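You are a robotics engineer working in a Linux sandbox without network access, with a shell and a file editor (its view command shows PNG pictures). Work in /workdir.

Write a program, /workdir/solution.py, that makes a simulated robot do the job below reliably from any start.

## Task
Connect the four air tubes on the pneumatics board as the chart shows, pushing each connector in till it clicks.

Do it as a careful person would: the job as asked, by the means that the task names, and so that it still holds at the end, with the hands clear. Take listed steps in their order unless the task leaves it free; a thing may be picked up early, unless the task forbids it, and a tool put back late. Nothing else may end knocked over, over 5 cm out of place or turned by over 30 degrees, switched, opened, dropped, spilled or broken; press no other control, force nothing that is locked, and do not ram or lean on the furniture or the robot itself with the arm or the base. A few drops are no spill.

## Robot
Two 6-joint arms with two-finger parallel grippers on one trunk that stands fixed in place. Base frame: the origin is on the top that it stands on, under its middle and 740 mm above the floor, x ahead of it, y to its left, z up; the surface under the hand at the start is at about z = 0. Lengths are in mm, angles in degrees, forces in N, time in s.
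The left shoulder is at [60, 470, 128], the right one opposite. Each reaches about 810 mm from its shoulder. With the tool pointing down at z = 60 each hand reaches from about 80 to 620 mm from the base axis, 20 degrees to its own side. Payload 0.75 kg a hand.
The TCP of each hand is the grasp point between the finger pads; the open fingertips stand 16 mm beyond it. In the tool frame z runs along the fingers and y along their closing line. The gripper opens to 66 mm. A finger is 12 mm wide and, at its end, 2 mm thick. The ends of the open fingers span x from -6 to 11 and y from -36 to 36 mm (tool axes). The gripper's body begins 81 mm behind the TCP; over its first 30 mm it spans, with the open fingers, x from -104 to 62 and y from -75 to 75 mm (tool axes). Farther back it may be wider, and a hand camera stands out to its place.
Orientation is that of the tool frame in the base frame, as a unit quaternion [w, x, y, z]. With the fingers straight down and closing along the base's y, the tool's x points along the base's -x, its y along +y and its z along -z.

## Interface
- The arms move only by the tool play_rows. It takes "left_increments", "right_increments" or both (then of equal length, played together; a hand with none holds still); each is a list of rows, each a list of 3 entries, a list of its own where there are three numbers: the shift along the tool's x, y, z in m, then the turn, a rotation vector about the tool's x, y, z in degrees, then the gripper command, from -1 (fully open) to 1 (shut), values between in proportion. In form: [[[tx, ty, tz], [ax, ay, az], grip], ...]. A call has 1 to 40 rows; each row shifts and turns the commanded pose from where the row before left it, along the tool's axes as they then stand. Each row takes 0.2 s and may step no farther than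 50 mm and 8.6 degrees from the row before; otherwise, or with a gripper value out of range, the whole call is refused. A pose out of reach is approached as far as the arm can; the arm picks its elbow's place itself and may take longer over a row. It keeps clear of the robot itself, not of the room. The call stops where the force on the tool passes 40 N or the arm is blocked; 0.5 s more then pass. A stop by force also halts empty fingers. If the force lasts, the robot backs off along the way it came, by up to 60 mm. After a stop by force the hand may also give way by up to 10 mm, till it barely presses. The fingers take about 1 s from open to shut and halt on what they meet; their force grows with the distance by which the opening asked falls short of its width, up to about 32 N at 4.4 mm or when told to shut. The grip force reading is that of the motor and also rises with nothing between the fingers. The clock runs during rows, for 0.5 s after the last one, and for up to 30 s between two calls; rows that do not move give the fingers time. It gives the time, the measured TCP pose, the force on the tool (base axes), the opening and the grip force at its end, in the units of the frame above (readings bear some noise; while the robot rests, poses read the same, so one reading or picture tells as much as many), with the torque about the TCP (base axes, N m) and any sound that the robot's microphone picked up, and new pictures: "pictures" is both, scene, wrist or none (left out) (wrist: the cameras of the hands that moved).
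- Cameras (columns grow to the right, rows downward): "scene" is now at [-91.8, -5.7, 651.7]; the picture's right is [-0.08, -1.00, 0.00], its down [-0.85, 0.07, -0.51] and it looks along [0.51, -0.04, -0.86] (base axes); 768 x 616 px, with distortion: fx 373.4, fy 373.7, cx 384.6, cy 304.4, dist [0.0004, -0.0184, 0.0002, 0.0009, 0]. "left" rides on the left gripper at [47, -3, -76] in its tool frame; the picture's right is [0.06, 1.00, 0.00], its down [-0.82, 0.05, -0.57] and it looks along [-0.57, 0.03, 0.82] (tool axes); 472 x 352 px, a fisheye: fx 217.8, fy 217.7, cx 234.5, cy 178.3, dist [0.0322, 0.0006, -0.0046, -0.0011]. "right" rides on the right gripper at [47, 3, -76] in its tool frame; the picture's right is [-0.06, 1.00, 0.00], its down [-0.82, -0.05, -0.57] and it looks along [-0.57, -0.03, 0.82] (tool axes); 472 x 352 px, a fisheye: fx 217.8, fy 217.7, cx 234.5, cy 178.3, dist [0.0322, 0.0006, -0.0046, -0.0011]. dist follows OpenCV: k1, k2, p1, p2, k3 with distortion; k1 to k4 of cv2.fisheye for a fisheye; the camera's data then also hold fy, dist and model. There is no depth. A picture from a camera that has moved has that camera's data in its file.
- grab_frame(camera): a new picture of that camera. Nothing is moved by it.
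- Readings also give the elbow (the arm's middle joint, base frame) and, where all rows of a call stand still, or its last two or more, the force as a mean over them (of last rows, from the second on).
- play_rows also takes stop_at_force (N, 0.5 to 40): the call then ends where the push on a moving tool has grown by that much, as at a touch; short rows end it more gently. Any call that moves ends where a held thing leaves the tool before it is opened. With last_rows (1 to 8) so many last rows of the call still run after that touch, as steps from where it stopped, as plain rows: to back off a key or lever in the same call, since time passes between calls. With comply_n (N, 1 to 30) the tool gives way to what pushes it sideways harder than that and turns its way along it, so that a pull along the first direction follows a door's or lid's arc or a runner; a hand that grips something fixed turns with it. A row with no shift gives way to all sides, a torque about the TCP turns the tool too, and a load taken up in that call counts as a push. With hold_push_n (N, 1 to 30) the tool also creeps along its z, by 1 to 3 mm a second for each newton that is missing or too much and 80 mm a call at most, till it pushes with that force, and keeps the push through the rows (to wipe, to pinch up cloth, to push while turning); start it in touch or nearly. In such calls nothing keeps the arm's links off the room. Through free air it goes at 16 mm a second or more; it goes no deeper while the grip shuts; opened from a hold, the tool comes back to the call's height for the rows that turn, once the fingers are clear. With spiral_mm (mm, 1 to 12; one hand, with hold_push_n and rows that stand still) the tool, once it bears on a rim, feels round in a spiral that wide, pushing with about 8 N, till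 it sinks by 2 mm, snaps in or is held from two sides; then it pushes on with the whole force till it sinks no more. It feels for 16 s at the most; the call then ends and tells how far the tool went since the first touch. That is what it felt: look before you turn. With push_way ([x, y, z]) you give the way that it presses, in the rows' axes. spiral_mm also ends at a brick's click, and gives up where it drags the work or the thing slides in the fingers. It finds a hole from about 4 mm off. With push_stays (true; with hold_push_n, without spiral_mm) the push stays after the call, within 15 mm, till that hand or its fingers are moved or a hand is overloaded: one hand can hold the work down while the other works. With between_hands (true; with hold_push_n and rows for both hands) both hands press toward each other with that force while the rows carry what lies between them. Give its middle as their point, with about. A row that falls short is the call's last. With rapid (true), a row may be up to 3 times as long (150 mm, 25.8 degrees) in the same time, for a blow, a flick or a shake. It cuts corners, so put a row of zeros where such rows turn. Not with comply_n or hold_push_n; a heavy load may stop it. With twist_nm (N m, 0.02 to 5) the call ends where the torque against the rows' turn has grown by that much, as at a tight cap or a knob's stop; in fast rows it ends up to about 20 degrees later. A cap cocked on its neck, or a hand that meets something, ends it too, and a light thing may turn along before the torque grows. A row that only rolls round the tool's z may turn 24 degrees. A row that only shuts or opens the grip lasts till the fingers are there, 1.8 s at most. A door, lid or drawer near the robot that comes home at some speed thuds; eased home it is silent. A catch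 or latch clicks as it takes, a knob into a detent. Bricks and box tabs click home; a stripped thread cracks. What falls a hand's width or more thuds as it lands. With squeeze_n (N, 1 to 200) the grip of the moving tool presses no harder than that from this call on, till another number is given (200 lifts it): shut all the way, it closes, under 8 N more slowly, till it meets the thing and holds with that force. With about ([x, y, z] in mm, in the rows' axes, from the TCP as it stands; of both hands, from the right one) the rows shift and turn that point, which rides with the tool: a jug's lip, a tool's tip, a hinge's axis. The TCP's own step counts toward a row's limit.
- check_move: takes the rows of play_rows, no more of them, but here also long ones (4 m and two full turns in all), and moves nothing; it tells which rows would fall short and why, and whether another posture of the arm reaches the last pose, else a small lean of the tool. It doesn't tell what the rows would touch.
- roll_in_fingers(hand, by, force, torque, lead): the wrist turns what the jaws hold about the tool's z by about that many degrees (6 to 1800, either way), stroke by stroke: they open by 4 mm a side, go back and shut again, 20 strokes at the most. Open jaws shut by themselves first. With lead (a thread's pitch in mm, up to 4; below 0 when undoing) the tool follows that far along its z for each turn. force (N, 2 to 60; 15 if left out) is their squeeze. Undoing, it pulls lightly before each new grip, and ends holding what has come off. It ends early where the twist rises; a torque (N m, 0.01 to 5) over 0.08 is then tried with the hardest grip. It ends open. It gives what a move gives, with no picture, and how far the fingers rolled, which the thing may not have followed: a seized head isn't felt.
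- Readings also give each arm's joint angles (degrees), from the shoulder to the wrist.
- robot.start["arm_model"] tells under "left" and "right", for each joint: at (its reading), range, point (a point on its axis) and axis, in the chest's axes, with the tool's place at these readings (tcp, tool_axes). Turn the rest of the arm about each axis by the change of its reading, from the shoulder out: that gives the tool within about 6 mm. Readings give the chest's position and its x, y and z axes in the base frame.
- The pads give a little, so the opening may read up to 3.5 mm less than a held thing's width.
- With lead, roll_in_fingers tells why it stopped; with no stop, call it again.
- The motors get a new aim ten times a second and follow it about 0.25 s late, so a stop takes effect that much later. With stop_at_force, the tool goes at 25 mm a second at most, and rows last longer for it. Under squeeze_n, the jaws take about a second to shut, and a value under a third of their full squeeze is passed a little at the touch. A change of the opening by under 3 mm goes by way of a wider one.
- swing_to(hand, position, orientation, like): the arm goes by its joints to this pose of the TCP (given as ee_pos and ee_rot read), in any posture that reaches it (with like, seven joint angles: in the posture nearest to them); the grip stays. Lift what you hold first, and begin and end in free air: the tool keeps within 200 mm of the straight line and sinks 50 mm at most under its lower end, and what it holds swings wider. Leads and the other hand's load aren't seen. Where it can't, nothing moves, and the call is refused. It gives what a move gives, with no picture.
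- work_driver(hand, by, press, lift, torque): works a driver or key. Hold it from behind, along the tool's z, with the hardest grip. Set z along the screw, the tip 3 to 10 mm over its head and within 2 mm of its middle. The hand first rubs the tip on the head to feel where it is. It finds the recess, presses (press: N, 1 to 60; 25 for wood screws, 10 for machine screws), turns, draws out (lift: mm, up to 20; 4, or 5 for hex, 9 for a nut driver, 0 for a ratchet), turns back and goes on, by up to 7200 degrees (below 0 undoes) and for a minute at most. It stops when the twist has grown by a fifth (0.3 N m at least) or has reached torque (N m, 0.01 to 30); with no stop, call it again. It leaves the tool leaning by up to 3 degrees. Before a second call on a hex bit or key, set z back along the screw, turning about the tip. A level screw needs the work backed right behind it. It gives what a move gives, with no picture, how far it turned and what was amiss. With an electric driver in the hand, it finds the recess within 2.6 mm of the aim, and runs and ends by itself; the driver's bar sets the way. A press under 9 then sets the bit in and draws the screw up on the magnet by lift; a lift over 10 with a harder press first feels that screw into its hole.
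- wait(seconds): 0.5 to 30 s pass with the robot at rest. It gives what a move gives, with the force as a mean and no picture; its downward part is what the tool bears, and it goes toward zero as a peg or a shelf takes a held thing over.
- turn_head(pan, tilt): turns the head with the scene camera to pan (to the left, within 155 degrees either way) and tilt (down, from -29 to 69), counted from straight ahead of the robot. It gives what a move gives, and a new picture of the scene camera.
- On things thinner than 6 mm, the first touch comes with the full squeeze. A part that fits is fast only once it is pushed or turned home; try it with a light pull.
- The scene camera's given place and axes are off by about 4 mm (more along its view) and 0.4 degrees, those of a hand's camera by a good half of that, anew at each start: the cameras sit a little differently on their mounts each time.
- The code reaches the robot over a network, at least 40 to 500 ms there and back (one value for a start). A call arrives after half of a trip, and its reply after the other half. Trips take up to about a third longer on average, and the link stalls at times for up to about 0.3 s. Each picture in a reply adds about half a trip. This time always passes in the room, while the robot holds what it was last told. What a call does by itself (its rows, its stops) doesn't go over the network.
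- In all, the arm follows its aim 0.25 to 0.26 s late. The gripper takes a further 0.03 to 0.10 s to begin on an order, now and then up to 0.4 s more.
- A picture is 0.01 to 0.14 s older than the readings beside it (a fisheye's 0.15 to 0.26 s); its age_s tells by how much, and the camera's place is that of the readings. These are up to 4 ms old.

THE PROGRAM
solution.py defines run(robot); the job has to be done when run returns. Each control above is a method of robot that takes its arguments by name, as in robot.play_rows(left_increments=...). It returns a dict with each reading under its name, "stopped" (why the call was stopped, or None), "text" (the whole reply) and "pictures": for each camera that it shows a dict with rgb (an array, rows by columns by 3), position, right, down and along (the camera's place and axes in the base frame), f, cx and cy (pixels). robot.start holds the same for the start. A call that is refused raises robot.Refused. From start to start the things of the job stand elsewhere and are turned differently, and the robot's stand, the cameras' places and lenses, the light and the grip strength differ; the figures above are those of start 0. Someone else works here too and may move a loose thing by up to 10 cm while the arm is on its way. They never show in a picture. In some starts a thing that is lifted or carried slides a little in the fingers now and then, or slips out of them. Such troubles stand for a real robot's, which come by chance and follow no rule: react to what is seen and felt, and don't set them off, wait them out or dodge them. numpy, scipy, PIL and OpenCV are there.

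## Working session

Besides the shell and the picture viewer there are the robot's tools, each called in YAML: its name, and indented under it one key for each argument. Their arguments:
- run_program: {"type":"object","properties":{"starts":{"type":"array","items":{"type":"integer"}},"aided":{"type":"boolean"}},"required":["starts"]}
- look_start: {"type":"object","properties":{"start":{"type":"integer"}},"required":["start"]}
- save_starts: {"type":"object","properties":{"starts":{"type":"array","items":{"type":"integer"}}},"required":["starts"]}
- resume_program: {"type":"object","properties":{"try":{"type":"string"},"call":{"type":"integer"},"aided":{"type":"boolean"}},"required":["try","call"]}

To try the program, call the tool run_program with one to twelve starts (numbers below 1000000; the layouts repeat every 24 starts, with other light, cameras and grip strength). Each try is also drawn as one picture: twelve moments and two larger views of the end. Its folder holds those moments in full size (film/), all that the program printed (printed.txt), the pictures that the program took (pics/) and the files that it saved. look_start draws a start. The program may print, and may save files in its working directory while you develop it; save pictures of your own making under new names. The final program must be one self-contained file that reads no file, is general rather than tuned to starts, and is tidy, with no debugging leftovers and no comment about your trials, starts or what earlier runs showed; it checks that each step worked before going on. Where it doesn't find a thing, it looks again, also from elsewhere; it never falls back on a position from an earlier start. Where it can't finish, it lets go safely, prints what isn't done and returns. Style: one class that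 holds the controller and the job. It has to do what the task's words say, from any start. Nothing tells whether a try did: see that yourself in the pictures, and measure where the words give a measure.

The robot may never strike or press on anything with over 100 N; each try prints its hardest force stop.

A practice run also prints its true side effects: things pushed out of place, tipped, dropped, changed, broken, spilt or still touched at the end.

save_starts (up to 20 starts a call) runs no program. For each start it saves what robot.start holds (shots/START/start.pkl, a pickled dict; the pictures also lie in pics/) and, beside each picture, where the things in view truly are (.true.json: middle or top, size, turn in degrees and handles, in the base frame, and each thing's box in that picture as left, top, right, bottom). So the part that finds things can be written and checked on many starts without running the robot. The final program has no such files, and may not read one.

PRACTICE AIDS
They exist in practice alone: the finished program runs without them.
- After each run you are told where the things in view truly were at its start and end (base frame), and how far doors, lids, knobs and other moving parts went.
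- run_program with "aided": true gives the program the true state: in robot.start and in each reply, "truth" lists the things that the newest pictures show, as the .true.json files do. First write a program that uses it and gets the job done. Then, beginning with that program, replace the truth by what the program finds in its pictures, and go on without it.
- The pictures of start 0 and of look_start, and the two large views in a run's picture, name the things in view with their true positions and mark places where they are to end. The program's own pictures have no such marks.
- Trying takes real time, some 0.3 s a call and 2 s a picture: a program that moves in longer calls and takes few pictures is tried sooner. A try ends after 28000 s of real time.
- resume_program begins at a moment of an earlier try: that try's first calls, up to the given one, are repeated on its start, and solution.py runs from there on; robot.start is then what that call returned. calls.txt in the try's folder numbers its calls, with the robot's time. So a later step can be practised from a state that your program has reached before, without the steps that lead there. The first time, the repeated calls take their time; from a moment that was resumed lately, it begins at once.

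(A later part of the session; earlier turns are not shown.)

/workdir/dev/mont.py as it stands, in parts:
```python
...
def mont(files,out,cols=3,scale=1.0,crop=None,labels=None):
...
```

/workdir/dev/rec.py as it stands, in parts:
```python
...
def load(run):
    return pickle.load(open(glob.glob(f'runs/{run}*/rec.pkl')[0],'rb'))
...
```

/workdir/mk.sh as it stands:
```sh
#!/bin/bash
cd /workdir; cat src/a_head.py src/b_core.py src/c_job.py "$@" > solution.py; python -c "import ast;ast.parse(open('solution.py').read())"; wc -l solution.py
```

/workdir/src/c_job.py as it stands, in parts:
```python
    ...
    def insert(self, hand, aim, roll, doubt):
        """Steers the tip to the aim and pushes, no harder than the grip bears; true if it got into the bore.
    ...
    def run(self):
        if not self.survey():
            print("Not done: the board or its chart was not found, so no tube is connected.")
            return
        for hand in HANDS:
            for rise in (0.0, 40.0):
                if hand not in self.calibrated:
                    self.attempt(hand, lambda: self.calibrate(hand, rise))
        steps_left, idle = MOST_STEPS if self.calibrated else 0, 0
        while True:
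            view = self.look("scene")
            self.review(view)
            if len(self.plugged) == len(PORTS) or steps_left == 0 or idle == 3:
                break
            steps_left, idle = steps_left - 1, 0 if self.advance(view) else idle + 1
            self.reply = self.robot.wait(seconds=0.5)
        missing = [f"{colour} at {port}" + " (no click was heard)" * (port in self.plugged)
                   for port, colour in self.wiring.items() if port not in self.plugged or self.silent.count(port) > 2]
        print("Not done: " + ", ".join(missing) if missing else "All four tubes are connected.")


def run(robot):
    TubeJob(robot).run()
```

run_program:
  starts: [1008,1009,1010,1011,1012,1013,1014,1015,1016,1017,1018,1019]

```text
start 1008: the program ran to its end; ended at 879 s after 466 calls; force stops 0; side effects: none; picture: runs/035_start1008/film.png
truly, at the start (base frame, mm): yellow air tube middle [196.0, -210.0, 3.0]; yellow connector middle [296.0, -172.0, 7.0], turned -84.0 degrees; yellow connector middle [302.0, -226.0, 7.0], turned -85.0 degrees; blue air tube middle [252.0, 51.0, 3.0]; blue connector middle [349.0, 96.0, 7.0], turned -80.0 degrees; blue connector middle [358.0, 42.0, 7.0], turned -80.0 degrees; black air tube middle [294.0, -242.0, 3.0]; black connector middle [371.0, -168.0, 7.0], turned -61.0 degrees; black connector middle [397.0, -216.0, 7.0], turned -61.0 degrees; red air tube middle [242.0, -85.0, 3.0]; red connector middle [327.0, -21.0, 7.0], turned -68.0 degrees; red connector middle [348.0, -71.0, 7.0], turned -68.0 degrees; exhaust silencer middle [420.0, 334.0, 32.0], turned -90.0 degrees; valve terminal leaflet middle [586.0, 570.0, 133.0], turned -90.0 degrees; solenoid coil middle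 [341.0, 352.0, 14.0], turned -90.0 degrees; exhaust silencer middle [420.0, 282.0, 32.0], turned -90.0 degrees
truly, at the end (base frame, mm): yellow air tube middle [315.0, 66.0, 23.0]; yellow connector middle [415.0, 105.0, 42.0], turned -90.0 degrees; yellow connector middle [415.0, 25.0, 42.0], turned -90.0 degrees; blue air tube middle [315.0, -67.0, 22.0]; blue connector middle [415.0, -20.0, 42.0], turned -90.0 degrees; blue connector middle [415.0, -110.0, 42.0], turned -90.0 degrees; black air tube middle [317.0, -218.0, 21.0]; black connector middle [415.0, -155.0, 42.0], turned -90.0 degrees; black connector middle [415.0, -280.0, 42.0], turned -90.0 degrees; red air tube middle [322.0, -289.0, 23.0]; red connector middle [415.0, -200.0, 42.0], turned -90.0 degrees; red connector middle [414.0, -380.0, 42.0], turned -90.0 degrees; exhaust silencer middle [420.0, 334.0, 32.0], turned -90.0 degrees; valve terminal leaflet middle [586.0, 570.0, 133.0], turned -90.0 degrees; solenoid coil middle [341.0, 352.0, 14.0], turned -90.0 degrees; exhaust silencer middle [420.0, 282.0, 32.0], turned -90.0 degrees
[  83.5 s] blue connector laid down at a better place
[ 140.8 s] blue connector laid down at a better place
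[ 193.4 s] yellow connector laid down at a better place
[ 286.6 s] yellow connector clicked into port G
[ 373.7 s] yellow connector clicked into port P1
[ 458.6 s] black connector clicked into port A
[ 535.1 s] black connector clicked into port 4
[ 627.1 s] red connector clicked into port 2
[ 700.7 s] red connector clicked into port B
[ 792.7 s] blue connector clicked into port 1
[ 871.8 s] blue connector clicked into port P2
All four tubes are connected.

start 1009: the program ran to its end; ended at 929 s after 554 calls; force stops 0; side effects: none; picture: runs/035_start1009/film.png
truly, at the start (base frame, mm): yellow air tube middle [226.0, -189.0, 3.0]; yellow connector middle [319.0, -137.0, 7.0], turned -76.0 degrees; yellow connector middle [333.0, -190.0, 7.0], turned -76.0 degrees; blue air tube middle [242.0, 148.0, 3.0]; blue connector middle [345.0, 121.0, 7.0], turned -119.0 degrees; blue connector middle [319.0, 74.0, 7.0], turned -119.0 degrees; black air tube middle [286.0, -315.0, 3.0]; black connector middle [391.0, -335.0, 7.0], turned -115.0 degrees; black connector middle [368.0, -384.0, 7.0], turned -115.0 degrees; red air tube middle [217.0, -9.0, 3.0]; red connector middle [323.0, 7.0, 7.0], turned -96.0 degrees; red connector middle [317.0, -47.0, 7.0], turned -96.0 degrees; seal plate middle [220.0, 446.0, 12.0], turned -90.0 degrees; seal plate middle [220.0, 508.0, 12.0], turned -90.0 degrees; solenoid coil middle [269.0, 352.0, 14.0], turned -90.0 degrees; solenoid coil middle [341.0, 352.0, 14.0], turned -90.0 degrees
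truly, at the end (base frame, mm): yellow air tube middle [314.0, 67.0, 22.0]; yellow connector middle [415.0, 105.0, 42.0], turned -90.0 degrees; yellow connector middle [414.0, 25.0, 42.0], turned -90.0 degrees; blue air tube middle [315.0, -65.0, 21.0]; blue connector middle [415.0, -20.0, 42.0], turned -91.0 degrees; blue connector middle [415.0, -110.0, 42.0], turned -90.0 degrees; black air tube middle [317.0, -218.0, 20.0]; black connector middle [415.0, -155.0, 42.0], turned -90.0 degrees; black connector middle [415.0, -280.0, 42.0], turned -90.0 degrees; red air tube middle [323.0, -288.0, 22.0]; red connector middle [415.0, -200.0, 42.0], turned -90.0 degrees; red connector middle [415.0, -380.0, 42.0], turned -90.0 degrees; seal plate middle [220.0, 446.0, 12.0], turned -90.0 degrees; seal plate middle [220.0, 508.0, 12.0], turned -90.0 degrees; solenoid coil middle [269.0, 352.0, 14.0], turned -90.0 degrees; solenoid coil middle [341.0, 352.0, 14.0], turned -90.0 degrees
[  87.7 s] blue connector laid down at a better place
[ 140.3 s] red connector laid down at a better place
[ 201.3 s] blue connector laid down at a better place
[ 247.4 s] yellow connector laid down at a better place
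[ 329.0 s] yellow connector clicked into port G
[ 429.2 s] yellow connector clicked into port P1
[ 512.9 s] black connector clicked into port A
[ 577.6 s] black connector clicked into port 4
[ 678.3 s] red connector clicked into port 2
[ 747.7 s] red connector clicked into port B
[ 849.3 s] blue connector clicked into port 1
[ 922.9 s] blue connector clicked into port P2
All four tubes are connected.

start 1010: the program ran to its end; ended at 799 s after 484 calls; force stops 0; side effects: none; picture: runs/035_start1010/film.png
truly, at the start (base frame, mm): yellow air tube middle [209.0, -195.0, 3.0]; yellow connector middle [299.0, -138.0, 7.0], turned -72.0 degrees; yellow connector middle [315.0, -189.0, 7.0], turned -72.0 degrees; blue air tube middle [157.0, 125.0, 3.0]; blue connector middle [258.0, 90.0, 7.0], turned -124.0 degrees; blue connector middle [228.0, 45.0, 7.0], turned -124.0 degrees; black air tube middle [247.0, -337.0, 3.0]; black connector middle [310.0, -251.0, 7.0], turned -51.0 degrees; black connector middle [344.0, -293.0, 7.0], turned -51.0 degrees; red air tube middle [196.0, -29.0, 3.0]; red connector middle [296.0, 9.0, 7.0], turned -84.0 degrees; red connector middle [302.0, -45.0, 7.0], turned -84.0 degrees; exhaust silencer middle [370.0, 334.0, 32.0], turned -90.0 degrees; solenoid coil middle [291.0, 352.0, 14.0], turned -90.0 degrees; seal plate middle [170.0, 446.0, 12.0], turned -90.0 degrees; seal plate middle [170.0, 508.0, 12.0], turned -90.0 degrees
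truly, at the end (base frame, mm): yellow air tube middle [265.0, 66.0, 23.0]; yellow connector middle [365.0, 105.0, 42.0], turned -90.0 degrees; yellow connector middle [365.0, 25.0, 42.0], turned -90.0 degrees; blue air tube middle [265.0, -64.0, 21.0]; blue connector middle [365.0, -20.0, 42.0], turned -90.0 degrees; blue connector middle [365.0, -110.0, 42.0], turned -91.0 degrees; black air tube middle [267.0, -218.0, 21.0]; black connector middle [365.0, -155.0, 42.0], turned -90.0 degrees; black connector middle [365.0, -280.0, 42.0], turned -90.0 degrees; red air tube middle [272.0, -289.0, 24.0]; red connector middle [365.0, -200.0, 42.0], turned -90.0 degrees; red connector middle [365.0, -380.0, 42.0], turned -89.0 degrees; exhaust silencer middle [370.0, 334.0, 32.0], turned -90.0 degrees; solenoid coil middle [291.0, 352.0, 14.0], turned -90.0 degrees; seal plate middle [170.0, 446.0, 12.0], turned -90.0 degrees; seal plate middle [170.0, 508.0, 12.0], turned -90.0 degrees
[  66.8 s] blue connector laid down at a better place
[ 115.8 s] red connector laid down at a better place
[ 164.2 s] yellow connector laid down at a better place
[ 244.7 s] yellow connector clicked into port G
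[ 340.8 s] yellow connector clicked into port P1
[ 419.8 s] black connector clicked into port A
[ 483.8 s] black connector clicked into port 4
[ 581.8 s] red connector clicked into port 2
[ 645.0 s] red connector clicked into port B
[ 723.3 s] blue connector clicked into port P2
[ 793.2 s] blue connector clicked into port 1
All four tubes are connected.

start 1011: the program ran to its end; ended at 663 s after 463 calls; force stops 0; side effects: none; picture: runs/035_start1011/film.png
truly, at the start (base frame, mm): yellow air tube middle [331.0, -251.0, 3.0]; yellow connector middle [441.0, -247.0, 7.0], turned -112.0 degrees; yellow connector middle [421.0, -297.0, 7.0], turned -112.0 degrees; blue air tube middle [335.0, 18.0, 3.0]; blue connector middle [431.0, 64.0, 7.0], turned -79.0 degrees; blue connector middle [441.0, 11.0, 7.0], turned -79.0 degrees; black air tube middle [191.0, -309.0, 3.0]; black connector middle [282.0, -253.0, 7.0], turned -73.0 degrees; black connector middle [298.0, -304.0, 7.0], turned -73.0 degrees; red air tube middle [313.0, -149.0, 3.0]; red connector middle [396.0, -83.0, 7.0], turned -66.0 degrees; red connector middle [418.0, -132.0, 7.0], turned -66.0 degrees; seal plate middle [270.0, 458.0, 12.0], turned -90.0 degrees; seal plate middle [270.0, 520.0, 12.0], turned -90.0 degrees; seal plate middle [270.0, 396.0, 12.0], turned -90.0 degrees; seal rest middle [270.0, 520.0, 5.0], turned -90.0 degrees
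truly, at the end (base frame, mm): yellow air tube middle [366.0, 2.0, 22.0]; yellow connector middle [465.0, 55.0, 42.0], turned -90.0 degrees; yellow connector middle [465.0, -25.0, 42.0], turned -90.0 degrees; blue air tube middle [365.0, -119.0, 21.0]; blue connector middle [465.0, -70.0, 42.0], turned -91.0 degrees; blue connector middle [464.0, -160.0, 42.0], turned -90.0 degrees; black air tube middle [367.0, -268.0, 21.0]; black connector middle [465.0, -205.0, 42.0], turned -90.0 degrees; black connector middle [465.0, -330.0, 42.0], turned -90.0 degrees; red air tube middle [372.0, -339.0, 22.0]; red connector middle [464.0, -250.0, 42.0], turned -90.0 degrees; red connector middle [465.0, -430.0, 42.0], turned -90.0 degrees; seal plate middle [270.0, 458.0, 12.0], turned -90.0 degrees; seal plate middle [270.0, 520.0, 12.0], turned -90.0 degrees; seal plate middle [270.0, 396.0, 12.0], turned -90.0 degrees; seal rest middle [270.0, 520.0, 5.0], turned -90.0 degrees
[  67.2 s] blue connector laid down at a better place
[ 122.3 s] blue connector laid down at a better place
[ 197.6 s] yellow connector clicked into port P1
[ 260.9 s] yellow connector clicked into port G
[ 330.5 s] black connector clicked into port A
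[ 391.1 s] black connector clicked into port 4
[ 460.6 s] red connector clicked into port 2
[ 519.4 s] red connector clicked into port B
[ 598.0 s] blue connector clicked into port 1
[ 657.5 s] blue connector clicked into port P2
All four tubes are connected.

start 1012: the program ran to its end; ended at 746 s after 504 calls; force stops 0; side effects: none; picture: runs/035_start1012/film.png
truly, at the start (base frame, mm): yellow air tube middle [143.0, -118.0, 3.0]; yellow connector middle [240.0, -72.0, 7.0], turned -79.0 degrees; yellow connector middle [250.0, -125.0, 7.0], turned -79.0 degrees; blue air tube middle [173.0, 78.0, 4.0]; blue connector middle [277.0, 93.0, 7.0], turned -97.0 degrees; blue connector middle [274.0, 37.0, 6.0], turned -100.0 degrees; black air tube middle [192.0, -264.0, 3.0]; black connector middle [277.0, -199.0, 7.0], turned -67.0 degrees; black connector middle [298.0, -249.0, 7.0], turned -67.0 degrees; red air tube middle [232.0, 26.0, 3.0]; red connector middle [337.0, 32.0, 7.0], turned -103.0 degrees; red connector middle [330.0, -22.0, 7.0], turned -101.0 degrees; valve terminal leaflet middle [537.0, 570.0, 133.0], turned -90.0 degrees; exhaust silencer middle [370.0, 334.0, 32.0], turned -90.0 degrees; solenoid coil middle [291.0, 352.0, 14.0], turned -90.0 degrees; exhaust silencer middle [370.0, 282.0, 32.0], turned -90.0 degrees
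truly, at the end (base frame, mm): yellow air tube middle [266.0, 58.0, 21.0]; yellow connector middle [365.0, 105.0, 42.0], turned -90.0 degrees; yellow connector middle [365.0, 25.0, 42.0], turned -91.0 degrees; blue air tube middle [265.0, -67.0, 24.0]; blue connector middle [365.0, -20.0, 42.0], turned -90.0 degrees; blue connector middle [365.0, -110.0, 42.0], turned -90.0 degrees; black air tube middle [267.0, -217.0, 22.0]; black connector middle [365.0, -155.0, 42.0], turned -90.0 degrees; black connector middle [365.0, -280.0, 42.0], turned -90.0 degrees; red air tube middle [273.0, -290.0, 22.0]; red connector middle [365.0, -200.0, 42.0], turned -90.0 degrees; red connector middle [364.0, -380.0, 42.0], turned -89.0 degrees; valve terminal leaflet middle [537.0, 570.0, 133.0], turned -90.0 degrees; exhaust silencer middle [370.0, 334.0, 32.0], turned -90.0 degrees; solenoid coil middle [291.0, 352.0, 14.0], turned -90.0 degrees; exhaust silencer middle [370.0, 282.0, 32.0], turned -90.0 degrees
[ 133.0 s] black connector clicked into port A
[ 220.9 s] black connector clicked into port 4
[ 296.5 s] red connector clicked into port 2
[ 374.2 s] red connector clicked into port B
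[ 417.7 s] yellow connector laid down at a better place
[ 492.7 s] blue connector clicked into port 1
[ 537.6 s] yellow connector laid down at a better place
[ 601.9 s] blue connector clicked into port P2
[ 676.6 s] yellow connector clicked into port G
[ 740.0 s] yellow connector clicked into port P1
All four tubes are connected.

start 1013: the program ran to its end; ended at 964 s after 610 calls; force stops 0; side effects: none; picture: runs/035_start1013/film.png
truly, at the start (base frame, mm): yellow air tube middle [282.0, -159.0, 3.0]; yellow connector middle [382.0, -198.0, 7.0], turned -126.0 degrees; yellow connector middle [350.0, -241.0, 7.0], turned -126.0 degrees; blue air tube middle [263.0, 111.0, 3.0]; blue connector middle [369.0, 121.0, 7.0], turned -99.0 degrees; blue connector middle [360.0, 67.0, 7.0], turned -99.0 degrees; black air tube middle [275.0, -341.0, 3.0]; black connector middle [378.0, -311.0, 7.0], turned -88.0 degrees; black connector middle [379.0, -365.0, 7.0], turned -88.0 degrees; red air tube middle [275.0, -24.0, 3.0]; red connector middle [370.0, 24.0, 7.0], turned -78.0 degrees; red connector middle [382.0, -29.0, 7.0], turned -78.0 degrees; exhaust silencer middle [420.0, 334.0, 32.0], turned -90.0 degrees; valve terminal leaflet middle [587.0, 570.0, 133.0], turned -90.0 degrees; solenoid coil middle [341.0, 352.0, 14.0], turned -90.0 degrees; exhaust silencer middle [420.0, 282.0, 32.0], turned -90.0 degrees
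truly, at the end (base frame, mm): yellow air tube middle [313.0, 67.0, 23.0]; yellow connector middle [414.0, 105.0, 42.0], turned -90.0 degrees; yellow connector middle [414.0, 25.0, 42.0], turned -90.0 degrees; blue air tube middle [315.0, -67.0, 22.0]; blue connector middle [415.0, -20.0, 42.0], turned -90.0 degrees; blue connector middle [415.0, -110.0, 42.0], turned -90.0 degrees; black air tube middle [316.0, -216.0, 22.0]; black connector middle [415.0, -155.0, 42.0], turned -91.0 degrees; black connector middle [414.0, -280.0, 42.0], turned -90.0 degrees; red air tube middle [322.0, -290.0, 24.0]; red connector middle [415.0, -200.0, 42.0], turned -90.0 degrees; red connector middle [415.0, -380.0, 42.0], turned -90.0 degrees; exhaust silencer middle [420.0, 334.0, 32.0], turned -90.0 degrees; valve terminal leaflet middle [587.0, 570.0, 133.0], turned -90.0 degrees; solenoid coil middle [341.0, 352.0, 14.0], turned -90.0 degrees; exhaust silencer middle [420.0, 282.0, 32.0], turned -90.0 degrees
[  71.9 s] blue connector laid down at a better place
[ 120.1 s] red connector laid down at a better place
[ 165.2 s] blue connector laid down at a better place
[ 209.3 s] yellow connector laid down at a better place
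[ 252.9 s] yellow connector laid down at a better place
[ 329.1 s] yellow connector clicked into port G
[ 382.9 s] the connector is not seen in the fingers
[ 464.6 s] yellow connector clicked into port P1
[ 587.2 s] black connector clicked into port A
[ 648.6 s] black connector clicked into port 4
[ 729.2 s] red connector clicked into port 2
[ 793.1 s] red connector clicked into port B
[ 872.3 s] blue connector clicked into port 1
[ 958.1 s] blue connector clicked into port P2
All four tubes are connected.

start 1014: the program ran to its end; ended at 623 s after 458 calls; force stops 0; side effects: none; picture: runs/035_start1014/film.png
truly, at the start (base frame, mm): yellow air tube middle [273.0, -112.0, 3.0]; yellow connector middle [374.0, -139.0, 7.0], turned -119.0 degrees; yellow connector middle [349.0, -188.0, 7.0], turned -120.0 degrees; blue air tube middle [225.0, 38.0, 3.0]; blue connector middle [301.0, 112.0, 7.0], turned -60.0 degrees; blue connector middle [328.0, 66.0, 7.0], turned -60.0 degrees; black air tube middle [197.0, -248.0, 3.0]; black connector middle [298.0, -281.0, 7.0], turned -123.0 degrees; black connector middle [269.0, -326.0, 7.0], turned -123.0 degrees; red air tube middle [227.0, -43.0, 4.0]; red connector middle [333.0, -6.0, 7.0], turned -82.0 degrees; red connector middle [326.0, -61.0, 7.0], turned -86.0 degrees; seal plate middle [220.0, 446.0, 12.0], turned -90.0 degrees; seal plate middle [220.0, 508.0, 12.0], turned -90.0 degrees; solenoid coil middle [269.0, 352.0, 14.0], turned -90.0 degrees; solenoid coil middle [341.0, 352.0, 14.0], turned -90.0 degrees
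truly, at the end (base frame, mm): yellow air tube middle [315.0, 64.0, 23.0]; yellow connector middle [414.0, 105.0, 42.0], turned -89.0 degrees; yellow connector middle [415.0, 25.0, 42.0], turned -90.0 degrees; blue air tube middle [315.0, -67.0, 21.0]; blue connector middle [414.0, -20.0, 42.0], turned -91.0 degrees; blue connector middle [415.0, -110.0, 42.0], turned -89.0 degrees; black air tube middle [317.0, -218.0, 21.0]; black connector middle [414.0, -155.0, 42.0], turned -89.0 degrees; black connector middle [415.0, -280.0, 42.0], turned -91.0 degrees; red air tube middle [323.0, -288.0, 23.0]; red connector middle [415.0, -200.0, 42.0], turned -90.0 degrees; red connector middle [414.0, -380.0, 42.0], turned -91.0 degrees; seal plate middle [220.0, 446.0, 12.0], turned -90.0 degrees; seal plate middle [220.0, 508.0, 12.0], turned -90.0 degrees; solenoid coil middle [269.0, 352.0, 14.0], turned -90.0 degrees; solenoid coil middle [341.0, 352.0, 14.0], turned -90.0 degrees
[  61.8 s] blue connector laid down at a better place
[  96.4 s] blue connector laid down at a better place
[ 165.1 s] yellow connector clicked into port P1
[ 196.2 s] the port is not seen
[ 264.0 s] yellow connector clicked into port G
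[ 329.7 s] black connector clicked into port A
[ 381.2 s] black connector clicked into port 4
[ 446.5 s] red connector clicked into port 2
[ 497.7 s] red connector clicked into port B
[ 563.2 s] blue connector clicked into port 1
[ 618.3 s] blue connector clicked into port P2
All four tubes are connected.

start 1015: the program ran to its end; ended at 819 s after 509 calls; force stops 0; side effects: none; picture: runs/035_start1015/film.png
truly, at the start (base frame, mm): yellow air tube middle [305.0, -208.0, 3.0]; yellow connector middle [395.0, -162.0, 7.0], turned -78.0 degrees; yellow connector middle [405.0, -215.0, 7.0], turned -78.0 degrees; blue air tube middle [220.0, 65.0, 3.0]; blue connector middle [316.0, 110.0, 7.0], turned -79.0 degrees; blue connector middle [326.0, 57.0, 7.0], turned -79.0 degrees; black air tube middle [133.0, -243.0, 3.0]; black connector middle [235.0, -214.0, 7.0], turned -89.0 degrees; black connector middle [237.0, -267.0, 7.0], turned -89.0 degrees; red air tube middle [258.0, -91.0, 3.0]; red connector middle [363.0, -74.0, 7.0], turned -95.0 degrees; red connector middle [359.0, -127.0, 7.0], turned -95.0 degrees; seal plate middle [220.0, 446.0, 12.0], turned -90.0 degrees; seal plate middle [220.0, 508.0, 12.0], turned -90.0 degrees; solenoid coil middle [269.0, 352.0, 14.0], turned -90.0 degrees; solenoid coil middle [341.0, 352.0, 14.0], turned -90.0 degrees
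truly, at the end (base frame, mm): yellow air tube middle [319.0, 67.0, 24.0]; yellow connector middle [414.0, 105.0, 42.0], turned -90.0 degrees; yellow connector middle [414.0, 25.0, 42.0], turned -90.0 degrees; blue air tube middle [315.0, -68.0, 24.0]; blue connector middle [415.0, -20.0, 42.0], turned -90.0 degrees; blue connector middle [415.0, -110.0, 42.0], turned -89.0 degrees; black air tube middle [316.0, -218.0, 23.0]; black connector middle [414.0, -155.0, 42.0], turned -90.0 degrees; black connector middle [414.0, -280.0, 42.0], turned -90.0 degrees; red air tube middle [323.0, -291.0, 21.0]; red connector middle [415.0, -200.0, 42.0], turned -89.0 degrees; red connector middle [415.0, -380.0, 42.0], turned -91.0 degrees; seal plate middle [220.0, 446.0, 12.0], turned -90.0 degrees; seal plate middle [220.0, 508.0, 12.0], turned -90.0 degrees; solenoid coil middle [269.0, 352.0, 14.0], turned -90.0 degrees; solenoid coil middle [341.0, 352.0, 14.0], turned -90.0 degrees
[  72.6 s] blue connector laid down at a better place
[ 119.0 s] blue connector laid down at a better place
[ 166.6 s] yellow connector laid down at a better place
[ 243.0 s] red connector clicked into port B
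[ 309.0 s] red connector clicked into port 2
[ 351.6 s] yellow connector laid down at a better place
[ 428.8 s] yellow connector clicked into port G
[ 499.9 s] yellow connector clicked into port P1
[ 581.0 s] blue connector clicked into port 1
[ 652.0 s] blue connector clicked into port P2
[ 749.4 s] black connector clicked into port A
[ 814.0 s] black connector clicked into port 4
All four tubes are connected.

start 1016: the program ran to its end; ended at 817 s after 544 calls; force stops 0; side effects: none; picture: runs/035_start1016/film.png
truly, at the start (base frame, mm): yellow air tube middle [204.0, -124.0, 4.0]; yellow connector middle [310.0, -137.0, 7.0], turned -110.0 degrees; yellow connector middle [289.0, -187.0, 7.0], turned -112.0 degrees; blue air tube middle [244.0, 73.0, 3.0]; blue connector middle [345.0, 107.0, 7.0], turned -86.0 degrees; blue connector middle [349.0, 54.0, 7.0], turned -86.0 degrees; black air tube middle [203.0, -295.0, 3.0]; black connector middle [308.0, -282.0, 7.0], turned -98.0 degrees; black connector middle [301.0, -335.0, 7.0], turned -98.0 degrees; red air tube middle [268.0, -81.0, 3.0]; red connector middle [344.0, -6.0, 7.0], turned -60.0 degrees; red connector middle [371.0, -53.0, 7.0], turned -60.0 degrees; seal plate middle [220.0, 446.0, 12.0], turned -90.0 degrees; seal plate middle [220.0, 508.0, 12.0], turned -90.0 degrees; solenoid coil middle [269.0, 352.0, 14.0], turned -90.0 degrees; solenoid coil middle [341.0, 352.0, 14.0], turned -90.0 degrees
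truly, at the end (base frame, mm): yellow air tube middle [315.0, 66.0, 23.0]; yellow connector middle [415.0, 105.0, 42.0], turned -90.0 degrees; yellow connector middle [415.0, 25.0, 42.0], turned -90.0 degrees; blue air tube middle [314.0, -68.0, 21.0]; blue connector middle [414.0, -20.0, 42.0], turned -90.0 degrees; blue connector middle [414.0, -110.0, 42.0], turned -90.0 degrees; black air tube middle [317.0, -217.0, 21.0]; black connector middle [415.0, -155.0, 42.0], turned -91.0 degrees; black connector middle [415.0, -280.0, 42.0], turned -91.0 degrees; red air tube middle [322.0, -288.0, 22.0]; red connector middle [415.0, -200.0, 42.0], turned -90.0 degrees; red connector middle [415.0, -380.0, 42.0], turned -90.0 degrees; seal plate middle [220.0, 446.0, 12.0], turned -90.0 degrees; solenoid coil middle [269.0, 352.0, 14.0], turned -90.0 degrees; solenoid coil middle [341.0, 352.0, 14.0], turned -90.0 degrees; exhaust silencer middle [420.0, 334.0, 32.0], turned -90.0 degrees
[  68.1 s] blue connector laid down at a better place
[ 113.7 s] blue connector laid down at a better place
[ 157.1 s] yellow connector laid down at a better place
[ 252.8 s] yellow connector clicked into port G
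[ 321.9 s] yellow connector clicked into port P1
[ 436.4 s] black connector clicked into port A
[ 505.5 s] black connector clicked into port 4
[ 581.4 s] red connector clicked into port 2
[ 642.1 s] red connector clicked into port B
[ 730.0 s] blue connector clicked into port 1
[ 811.5 s] blue connector clicked into port P2
All four tubes are connected.

start 1017: the program ran to its end; ended at 698 s after 481 calls; force stops 0; side effects: none; picture: runs/035_start1017/film.png
truly, at the start (base frame, mm): yellow air tube middle [280.0, -254.0, 3.0]; yellow connector middle [374.0, -203.0, 7.0], turned -76.0 degrees; yellow connector middle [387.0, -256.0, 7.0], turned -76.0 degrees; blue air tube middle [246.0, 14.0, 3.0]; blue connector middle [338.0, 68.0, 7.0], turned -75.0 degrees; blue connector middle [353.0, 17.0, 7.0], turned -73.0 degrees; black air tube middle [270.0, -372.0, 3.0]; black connector middle [370.0, -336.0, 7.0], turned -85.0 degrees; black connector middle [375.0, -390.0, 7.0], turned -85.0 degrees; red air tube middle [244.0, -90.0, 3.0]; red connector middle [337.0, -60.0, 7.0], turned -87.0 degrees; red connector middle [356.0, -96.0, 7.0], turned -83.0 degrees; exhaust silencer middle [420.0, 334.0, 32.0], turned -90.0 degrees; valve terminal leaflet middle [587.0, 570.0, 133.0], turned -90.0 degrees; solenoid coil middle [341.0, 352.0, 14.0], turned -90.0 degrees; exhaust silencer middle [420.0, 282.0, 32.0], turned -90.0 degrees
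truly, at the end (base frame, mm): yellow air tube middle [317.0, 53.0, 22.0]; yellow connector middle [415.0, 105.0, 42.0], turned -89.0 degrees; yellow connector middle [415.0, 25.0, 42.0], turned -90.0 degrees; blue air tube middle [315.0, -67.0, 22.0]; blue connector middle [415.0, -20.0, 42.0], turned -90.0 degrees; blue connector middle [415.0, -110.0, 42.0], turned -90.0 degrees; black air tube middle [317.0, -220.0, 21.0]; black connector middle [415.0, -155.0, 42.0], turned -91.0 degrees; black connector middle [415.0, -280.0, 42.0], turned -90.0 degrees; red air tube middle [322.0, -289.0, 24.0]; red connector middle [415.0, -200.0, 42.0], turned -90.0 degrees; red connector middle [414.0, -380.0, 42.0], turned -90.0 degrees; exhaust silencer middle [420.0, 334.0, 32.0], turned -90.0 degrees; valve terminal leaflet middle [587.0, 570.0, 133.0], turned -90.0 degrees; solenoid coil middle [341.0, 352.0, 14.0], turned -90.0 degrees; exhaust silencer middle [420.0, 282.0, 32.0], turned -90.0 degrees
[  65.8 s] blue connector laid down at a better place
[ 108.1 s] yellow connector laid down at a better place
[ 183.0 s] yellow connector clicked into port P1
[ 223.9 s] yellow connector laid down at a better place
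[ 302.8 s] yellow connector clicked into port G
[ 374.1 s] black connector clicked into port A
[ 429.1 s] black connector clicked into port 4
[ 498.1 s] red connector clicked into port 2
[ 552.0 s] red connector clicked into port B
[ 620.2 s] blue connector clicked into port 1
[ 693.1 s] blue connector clicked into port P2
All four tubes are connected.

start 1018: the program ran to its end; ended at 694 s after 484 calls; force stops 0; side effects: none; picture: runs/035_start1018/film.png
truly, at the start (base frame, mm): yellow air tube middle [270.0, -290.0, 3.0]; yellow connector middle [362.0, -235.0, 7.0], turned -74.0 degrees; yellow connector middle [377.0, -287.0, 7.0], turned -74.0 degrees; blue air tube middle [154.0, -92.0, 3.0]; blue connector middle [254.0, -55.0, 7.0], turned -85.0 degrees; blue connector middle [259.0, -109.0, 7.0], turned -85.0 degrees; black air tube middle [308.0, -497.0, 3.0]; black connector middle [374.0, -413.0, 7.0], turned -53.0 degrees; black connector middle [407.0, -456.0, 7.0], turned -53.0 degrees; red air tube middle [285.0, -22.0, 3.0]; red connector middle [389.0, -42.0, 7.0], turned -116.0 degrees; red connector middle [366.0, -91.0, 7.0], turned -116.0 degrees; valve terminal leaflet middle [586.0, 520.0, 133.0], turned -90.0 degrees; exhaust silencer middle [420.0, 284.0, 32.0], turned -90.0 degrees; solenoid coil middle [341.0, 302.0, 14.0], turned -90.0 degrees; seal plate middle [220.0, 458.0, 12.0], turned -90.0 degrees
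truly, at the end (base frame, mm): yellow air tube middle [315.0, 18.0, 23.0]; yellow connector middle [415.0, 55.0, 42.0], turned -90.0 degrees; yellow connector middle [415.0, -25.0, 42.0], turned -90.0 degrees; blue air tube middle [315.0, -116.0, 21.0]; blue connector middle [415.0, -70.0, 42.0], turned -91.0 degrees; blue connector middle [415.0, -160.0, 42.0], turned -90.0 degrees; black air tube middle [317.0, -269.0, 21.0]; black connector middle [415.0, -205.0, 42.0], turned -90.0 degrees; black connector middle [414.0, -330.0, 42.0], turned -90.0 degrees; red air tube middle [322.0, -338.0, 24.0]; red connector middle [415.0, -250.0, 42.0], turned -90.0 degrees; red connector middle [415.0, -430.0, 42.0], turned -91.0 degrees; valve terminal leaflet middle [586.0, 520.0, 133.0], turned -90.0 degrees; exhaust silencer middle [420.0, 284.0, 32.0], turned -90.0 degrees; solenoid coil middle [341.0, 302.0, 14.0], turned -90.0 degrees; seal plate middle [220.0, 458.0, 12.0], turned -90.0 degrees
[  71.6 s] red connector laid down at a better place
[ 148.2 s] yellow connector clicked into port P1
[ 238.9 s] yellow connector clicked into port G
[ 325.1 s] black connector clicked into port A
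[ 402.9 s] black connector clicked into port 4
[ 482.5 s] red connector clicked into port 2
[ 542.2 s] red connector clicked into port B
[ 625.6 s] blue connector clicked into port 1
[ 688.5 s] blue connector clicked into port P2
All four tubes are connected.

start 1019: the program ran to its end; ended at 827 s after 547 calls; force stops 0; side effects: none; picture: runs/035_start1019/film.png
truly, at the start (base frame, mm): yellow air tube middle [212.0, -203.0, 3.0]; yellow connector middle [303.0, -146.0, 7.0], turned -72.0 degrees; yellow connector middle [319.0, -197.0, 7.0], turned -72.0 degrees; blue air tube middle [168.0, 66.0, 3.0]; blue connector middle [272.0, 40.0, 7.0], turned -119.0 degrees; blue connector middle [246.0, -7.0, 7.0], turned -119.0 degrees; black air tube middle [244.0, -291.0, 3.0]; black connector middle [345.0, -256.0, 7.0], turned -86.0 degrees; black connector middle [349.0, -310.0, 7.0], turned -86.0 degrees; red air tube middle [304.0, -15.0, 3.0]; red connector middle [392.0, 52.0, 7.0], turned -89.0 degrees; red connector middle [393.0, -1.0, 7.0], turned -89.0 degrees; exhaust silencer middle [420.0, 334.0, 32.0], turned -90.0 degrees; valve terminal leaflet middle [586.0, 570.0, 133.0], turned -90.0 degrees; solenoid coil middle [341.0, 352.0, 14.0], turned -90.0 degrees; exhaust silencer middle [420.0, 282.0, 32.0], turned -90.0 degrees
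truly, at the end (base frame, mm): yellow air tube middle [315.0, 65.0, 22.0]; yellow connector middle [415.0, 105.0, 42.0], turned -90.0 degrees; yellow connector middle [415.0, 25.0, 42.0], turned -90.0 degrees; blue air tube middle [315.0, -66.0, 21.0]; blue connector middle [415.0, -20.0, 42.0], turned -90.0 degrees; blue connector middle [415.0, -110.0, 42.0], turned -90.0 degrees; black air tube middle [317.0, -216.0, 20.0]; black connector middle [415.0, -155.0, 42.0], turned -91.0 degrees; black connector middle [414.0, -280.0, 42.0], turned -90.0 degrees; red air tube middle [325.0, -301.0, 22.0]; red connector middle [415.0, -200.0, 42.0], turned -90.0 degrees; red connector middle [415.0, -380.0, 42.0], turned -89.0 degrees; valve terminal leaflet middle [586.0, 570.0, 133.0], turned -90.0 degrees; exhaust silencer middle [420.0, 334.0, 32.0], turned -90.0 degrees; solenoid coil middle [341.0, 352.0, 14.0], turned -90.0 degrees; exhaust silencer middle [420.0, 282.0, 32.0], turned -90.0 degrees
[  67.5 s] blue connector laid down at a better place
[ 117.5 s] red connector laid down at a better place
[ 195.6 s] yellow connector clicked into port P1
[ 261.4 s] yellow connector clicked into port G
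[ 374.3 s] black connector clicked into port A
[ 462.0 s] the connector is in its port but did not click
[ 502.2 s] the connector is in its port but did not click
[ 545.6 s] black connector is pushed into port 4
[ 620.9 s] red connector clicked into port 2
[ 678.6 s] red connector clicked into port B
[ 752.5 s] blue connector clicked into port 1
[ 821.2 s] blue connector clicked into port P2
Not done: black at 4 (no click was heard)
```

```bash
cd /workdir; python - <<'E'
import glob,cv2,numpy as np,re
def pics(run,t0,t1):
    T={int(l.split()[0]):float(l.split()[1]) for l in open(f'runs/{run}/calls.txt')}
    fs=sorted(glob.glob(f'runs/{run}/pics/*.png'))
    return T,fs
T,fs=pics('035_start1014',0,0); print([f.split('/')[-1] for f in fs[:6]],len(fs))
import json; print({k:v for k,v in json.load(open(fs[10].replace('.png','.json'))).items() if k not in('dist',)})
E
```

```text
['000_left.png', '000_right.png', '000_scene.png', '001_left.png', '002_left.png', '004_left.png'] 83
{'position': [-88.9, -18.3, 657.4], 'right': [-0.2501, -0.9682, 0.0], 'down': [-0.7868, 0.2033, -0.5827], 'along': [0.5642, -0.1457, -0.8127], 'f': 373.8, 'cx': 384.6, 'cy': 304.4, 'fy': 374.0, 'model': 'radial', 'age_s': 0.084}
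```

```bash
cd /workdir && python - <<'E'
import glob,cv2,numpy as np,sys
sys.path.insert(0,'dev'); from mont import mont
ims=[];L=[]
for run,a,b in [('035_start1014',24,31),('035_start1013',39,47),('035_start1019',44,52)]:
    fs=sorted(glob.glob(f'runs/{run}/pics/*.png'))
    print(run,' '.join('%d:%s'%(k,f.split('/')[-1][:-4]) for k,f in enumerate(fs) if 'scene' in f))
    T=[l.split() for l in open(f'runs/{run}/calls.txt')]
    print([(l[0],l[1]) for l in T if l[3]=='grab_frame'])
E
```

```text
035_start1014 2:000_scene 10:014_scene 15:050_scene 20:081_scene 27:133_scene 33:169_scene 40:220_scene 47:272_scene 54:316_scene 61:363_scene 68:410_scene 75:459_scene 82:501_scene
[('10', '26.8'), ('21', '41.3'), ('40', '67.1'), ('49', '79.2'), ('66', '101.3'), ('75', '112.9'), ('110', '170.0'), ('124', '186.2'), ('142', '214.1'), ('154', '228.1'), ('189', '269.2'), ('201', '283.1'), ('238', '333.4'), ('249', '346.9'), ('280', '385.2'), ('290', '399.0'), ('325', '450.6'), ('337', '464.0'), ('370', '501.5'), ('380', '515.2'), ('417', '567.7'), ('426', '580.3'), ('458', '623.2')]
035_start1013 2:000_scene 10:014_scene 15:051_scene 20:089_scene 25:123_scene 30:153_scene 35:184_scene 42:234_scene 49:285_scene 56:329_scene 67:415_scene 74:457_scene 81:506_scene 88:552_scene 95:600_scene 103:659_scene
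[('10', '29.2'), ('22', '47.3'), ('40', '77.4'), ('50', '93.0'), ('71', '125.7'), ('81', '141.7'), ('100', '171.6'), ('111', '187.7'), ('126', '214.8'), ('137', '232.3'), ('154', '258.4'), ('166', '277.4'), ('200', '334.7'), ('211', '353.1'), ('229', '372.2'), ('248', '405.8'), ('259', '422.5'), ('290', '470.6'), ('300', '486.0'), ('324', '527.8'), ('372', '591.6'), ('382', '607.3'), ('413', '653.4'), ('424', '671.6'), ('460', '733.9'), ('471', '750.4'), ('505', '797.0'), ('516', '815.5'), ('552', '877.5'), ('562', '894.4'), ('577', '910.2'), ('610', '963.7')]
035_start1019 2:000_scene 10:014_scene 15:052_scene 20:092_scene 27:146_scene 34:197_scene 45:282_scene 53:351_scene 55:379_scene 57:406_scene 64:455_scene 71:499_scene 78:547_scene 85:594_scene
[('10', '28.5'), ('22', '45.1'), ('41', '73.6'), ('53', '90.7'), ('74', '123.7'), ('85', '139.2'), ('120', '200.9'), ('130', '216.5'), ('166', '266.7'), ('176', '281.2'), ('199', '319.1'), ('245', '378.5'), ('256', '394.5'), ('311', '470.2'), ('338', '510.1'), ('364', '550.2'), ('375', '566.0'), ('411', '625.0'), ('422', '640.1'), ('454', '682.8'), ('464', '698.9'), ('501', '757.0'), ('511', '772.6'), ('547', '826.1')]
```

```bash
cd /workdir && python - <<'E'
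import glob,cv2,numpy as np,sys
sys.path.insert(0,'dev'); from mont import mont
ims=[];L=[]
for run,ks in [('035_start1014',[30,31,32,33]),('035_start1013',[46,47,48,49]),('035_start1019',[51,52,54,56])]:
    fs=sorted(glob.glob(f'runs/{run}/pics/*.png'))
    for k in ks:
        im=cv2.imread(fs[k])[:,:,::-1]
        im=cv2.resize(im[150:450,180:580] if 'scene' in fs[k] else im[70:280,95:375],(400,300),interpolation=cv2.INTER_CUBIC)
        ims.append(np.clip(im*1.3,0,255).astype(np.uint8)); L.append(run[9:]+' '+fs[k].split('/')[-1][:-4])
mont(ims,'v/m.png',4,1.0,None,L)
E
```

```text
(no output)
```

View /workdir/v/m.png

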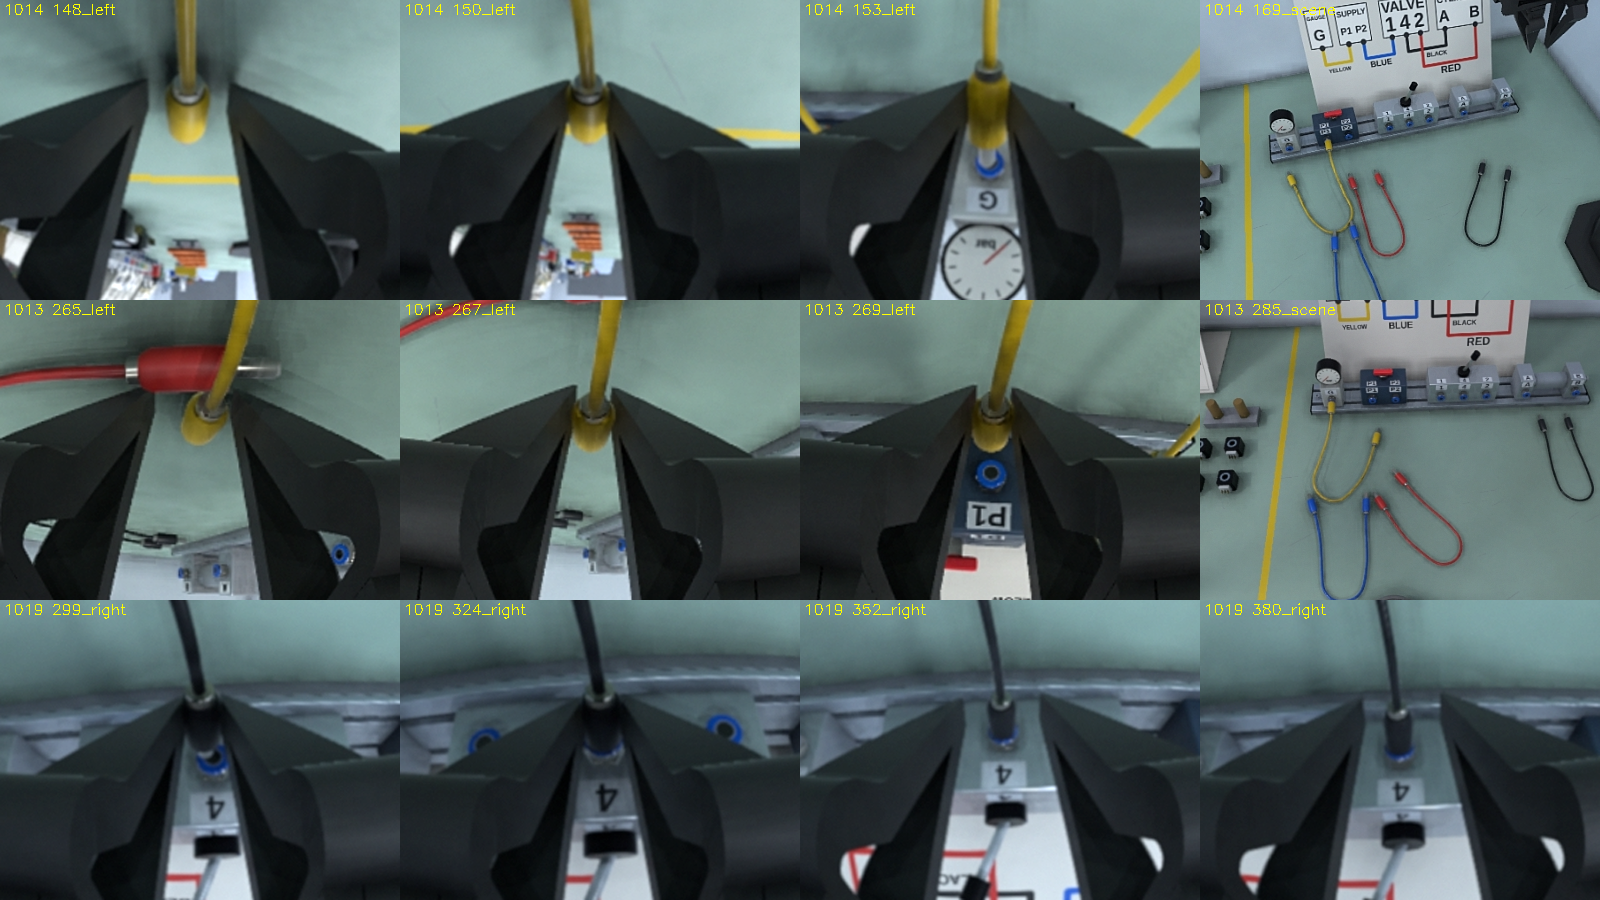

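```bash
cd /workdir && python - <<'E'
s=open('src/c_job.py').read()
old=s[s.index('        missing = [f"{colour} at {port}"'):s.index('\n\ndef run(robot)')]
new='''        missing = [f"{colour} at {port}" for port, colour in self.wiring.items() if port not in self.plugged]
        print("Not done: " + ", ".join(missing) if missing else "All four tubes are connected.")
        for port in sorted(self.plugged):
            if self.silent.count(port) > 2:
                print(f"No click was heard at port {port}; its connector is pushed in as far as it would go.")
'''
s=s.replace(old,new); open('src/c_job.py','w').write(s)
E
./mk.sh; tail -28 solution.py; md5sum solution.py
```

```text
1428 solution.py
            self.troubles.append(step)
        return step is not None

    def run(self):
        if not self.survey():
            print("Not done: the board or its chart was not found, so no tube is connected.")
            return
        for hand in HANDS:
            for rise in (0.0, 40.0):
                if hand not in self.calibrated:
                    self.attempt(hand, lambda: self.calibrate(hand, rise))
        steps_left, idle = MOST_STEPS if self.calibrated else 0, 0
        while True:
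            view = self.look("scene")
            self.review(view)
            if len(self.plugged) == len(PORTS) or steps_left == 0 or idle == 3:
                break
            steps_left, idle = steps_left - 1, 0 if self.advance(view) else idle + 1
            self.reply = self.robot.wait(seconds=0.5)
        missing = [f"{colour} at {port}" for port, colour in self.wiring.items() if port not in self.plugged]
        print("Not done: " + ", ".join(missing) if missing else "All four tubes are connected.")
        for port in sorted(self.plugged):
            if self.silent.count(port) > 2:
                print(f"No click was heard at port {port}; its connector is pushed in as far as it would go.")


def run(robot):
    TubeJob(robot).run()
4527d7d61f6083351478c5fa69bb5261  solution.py
```

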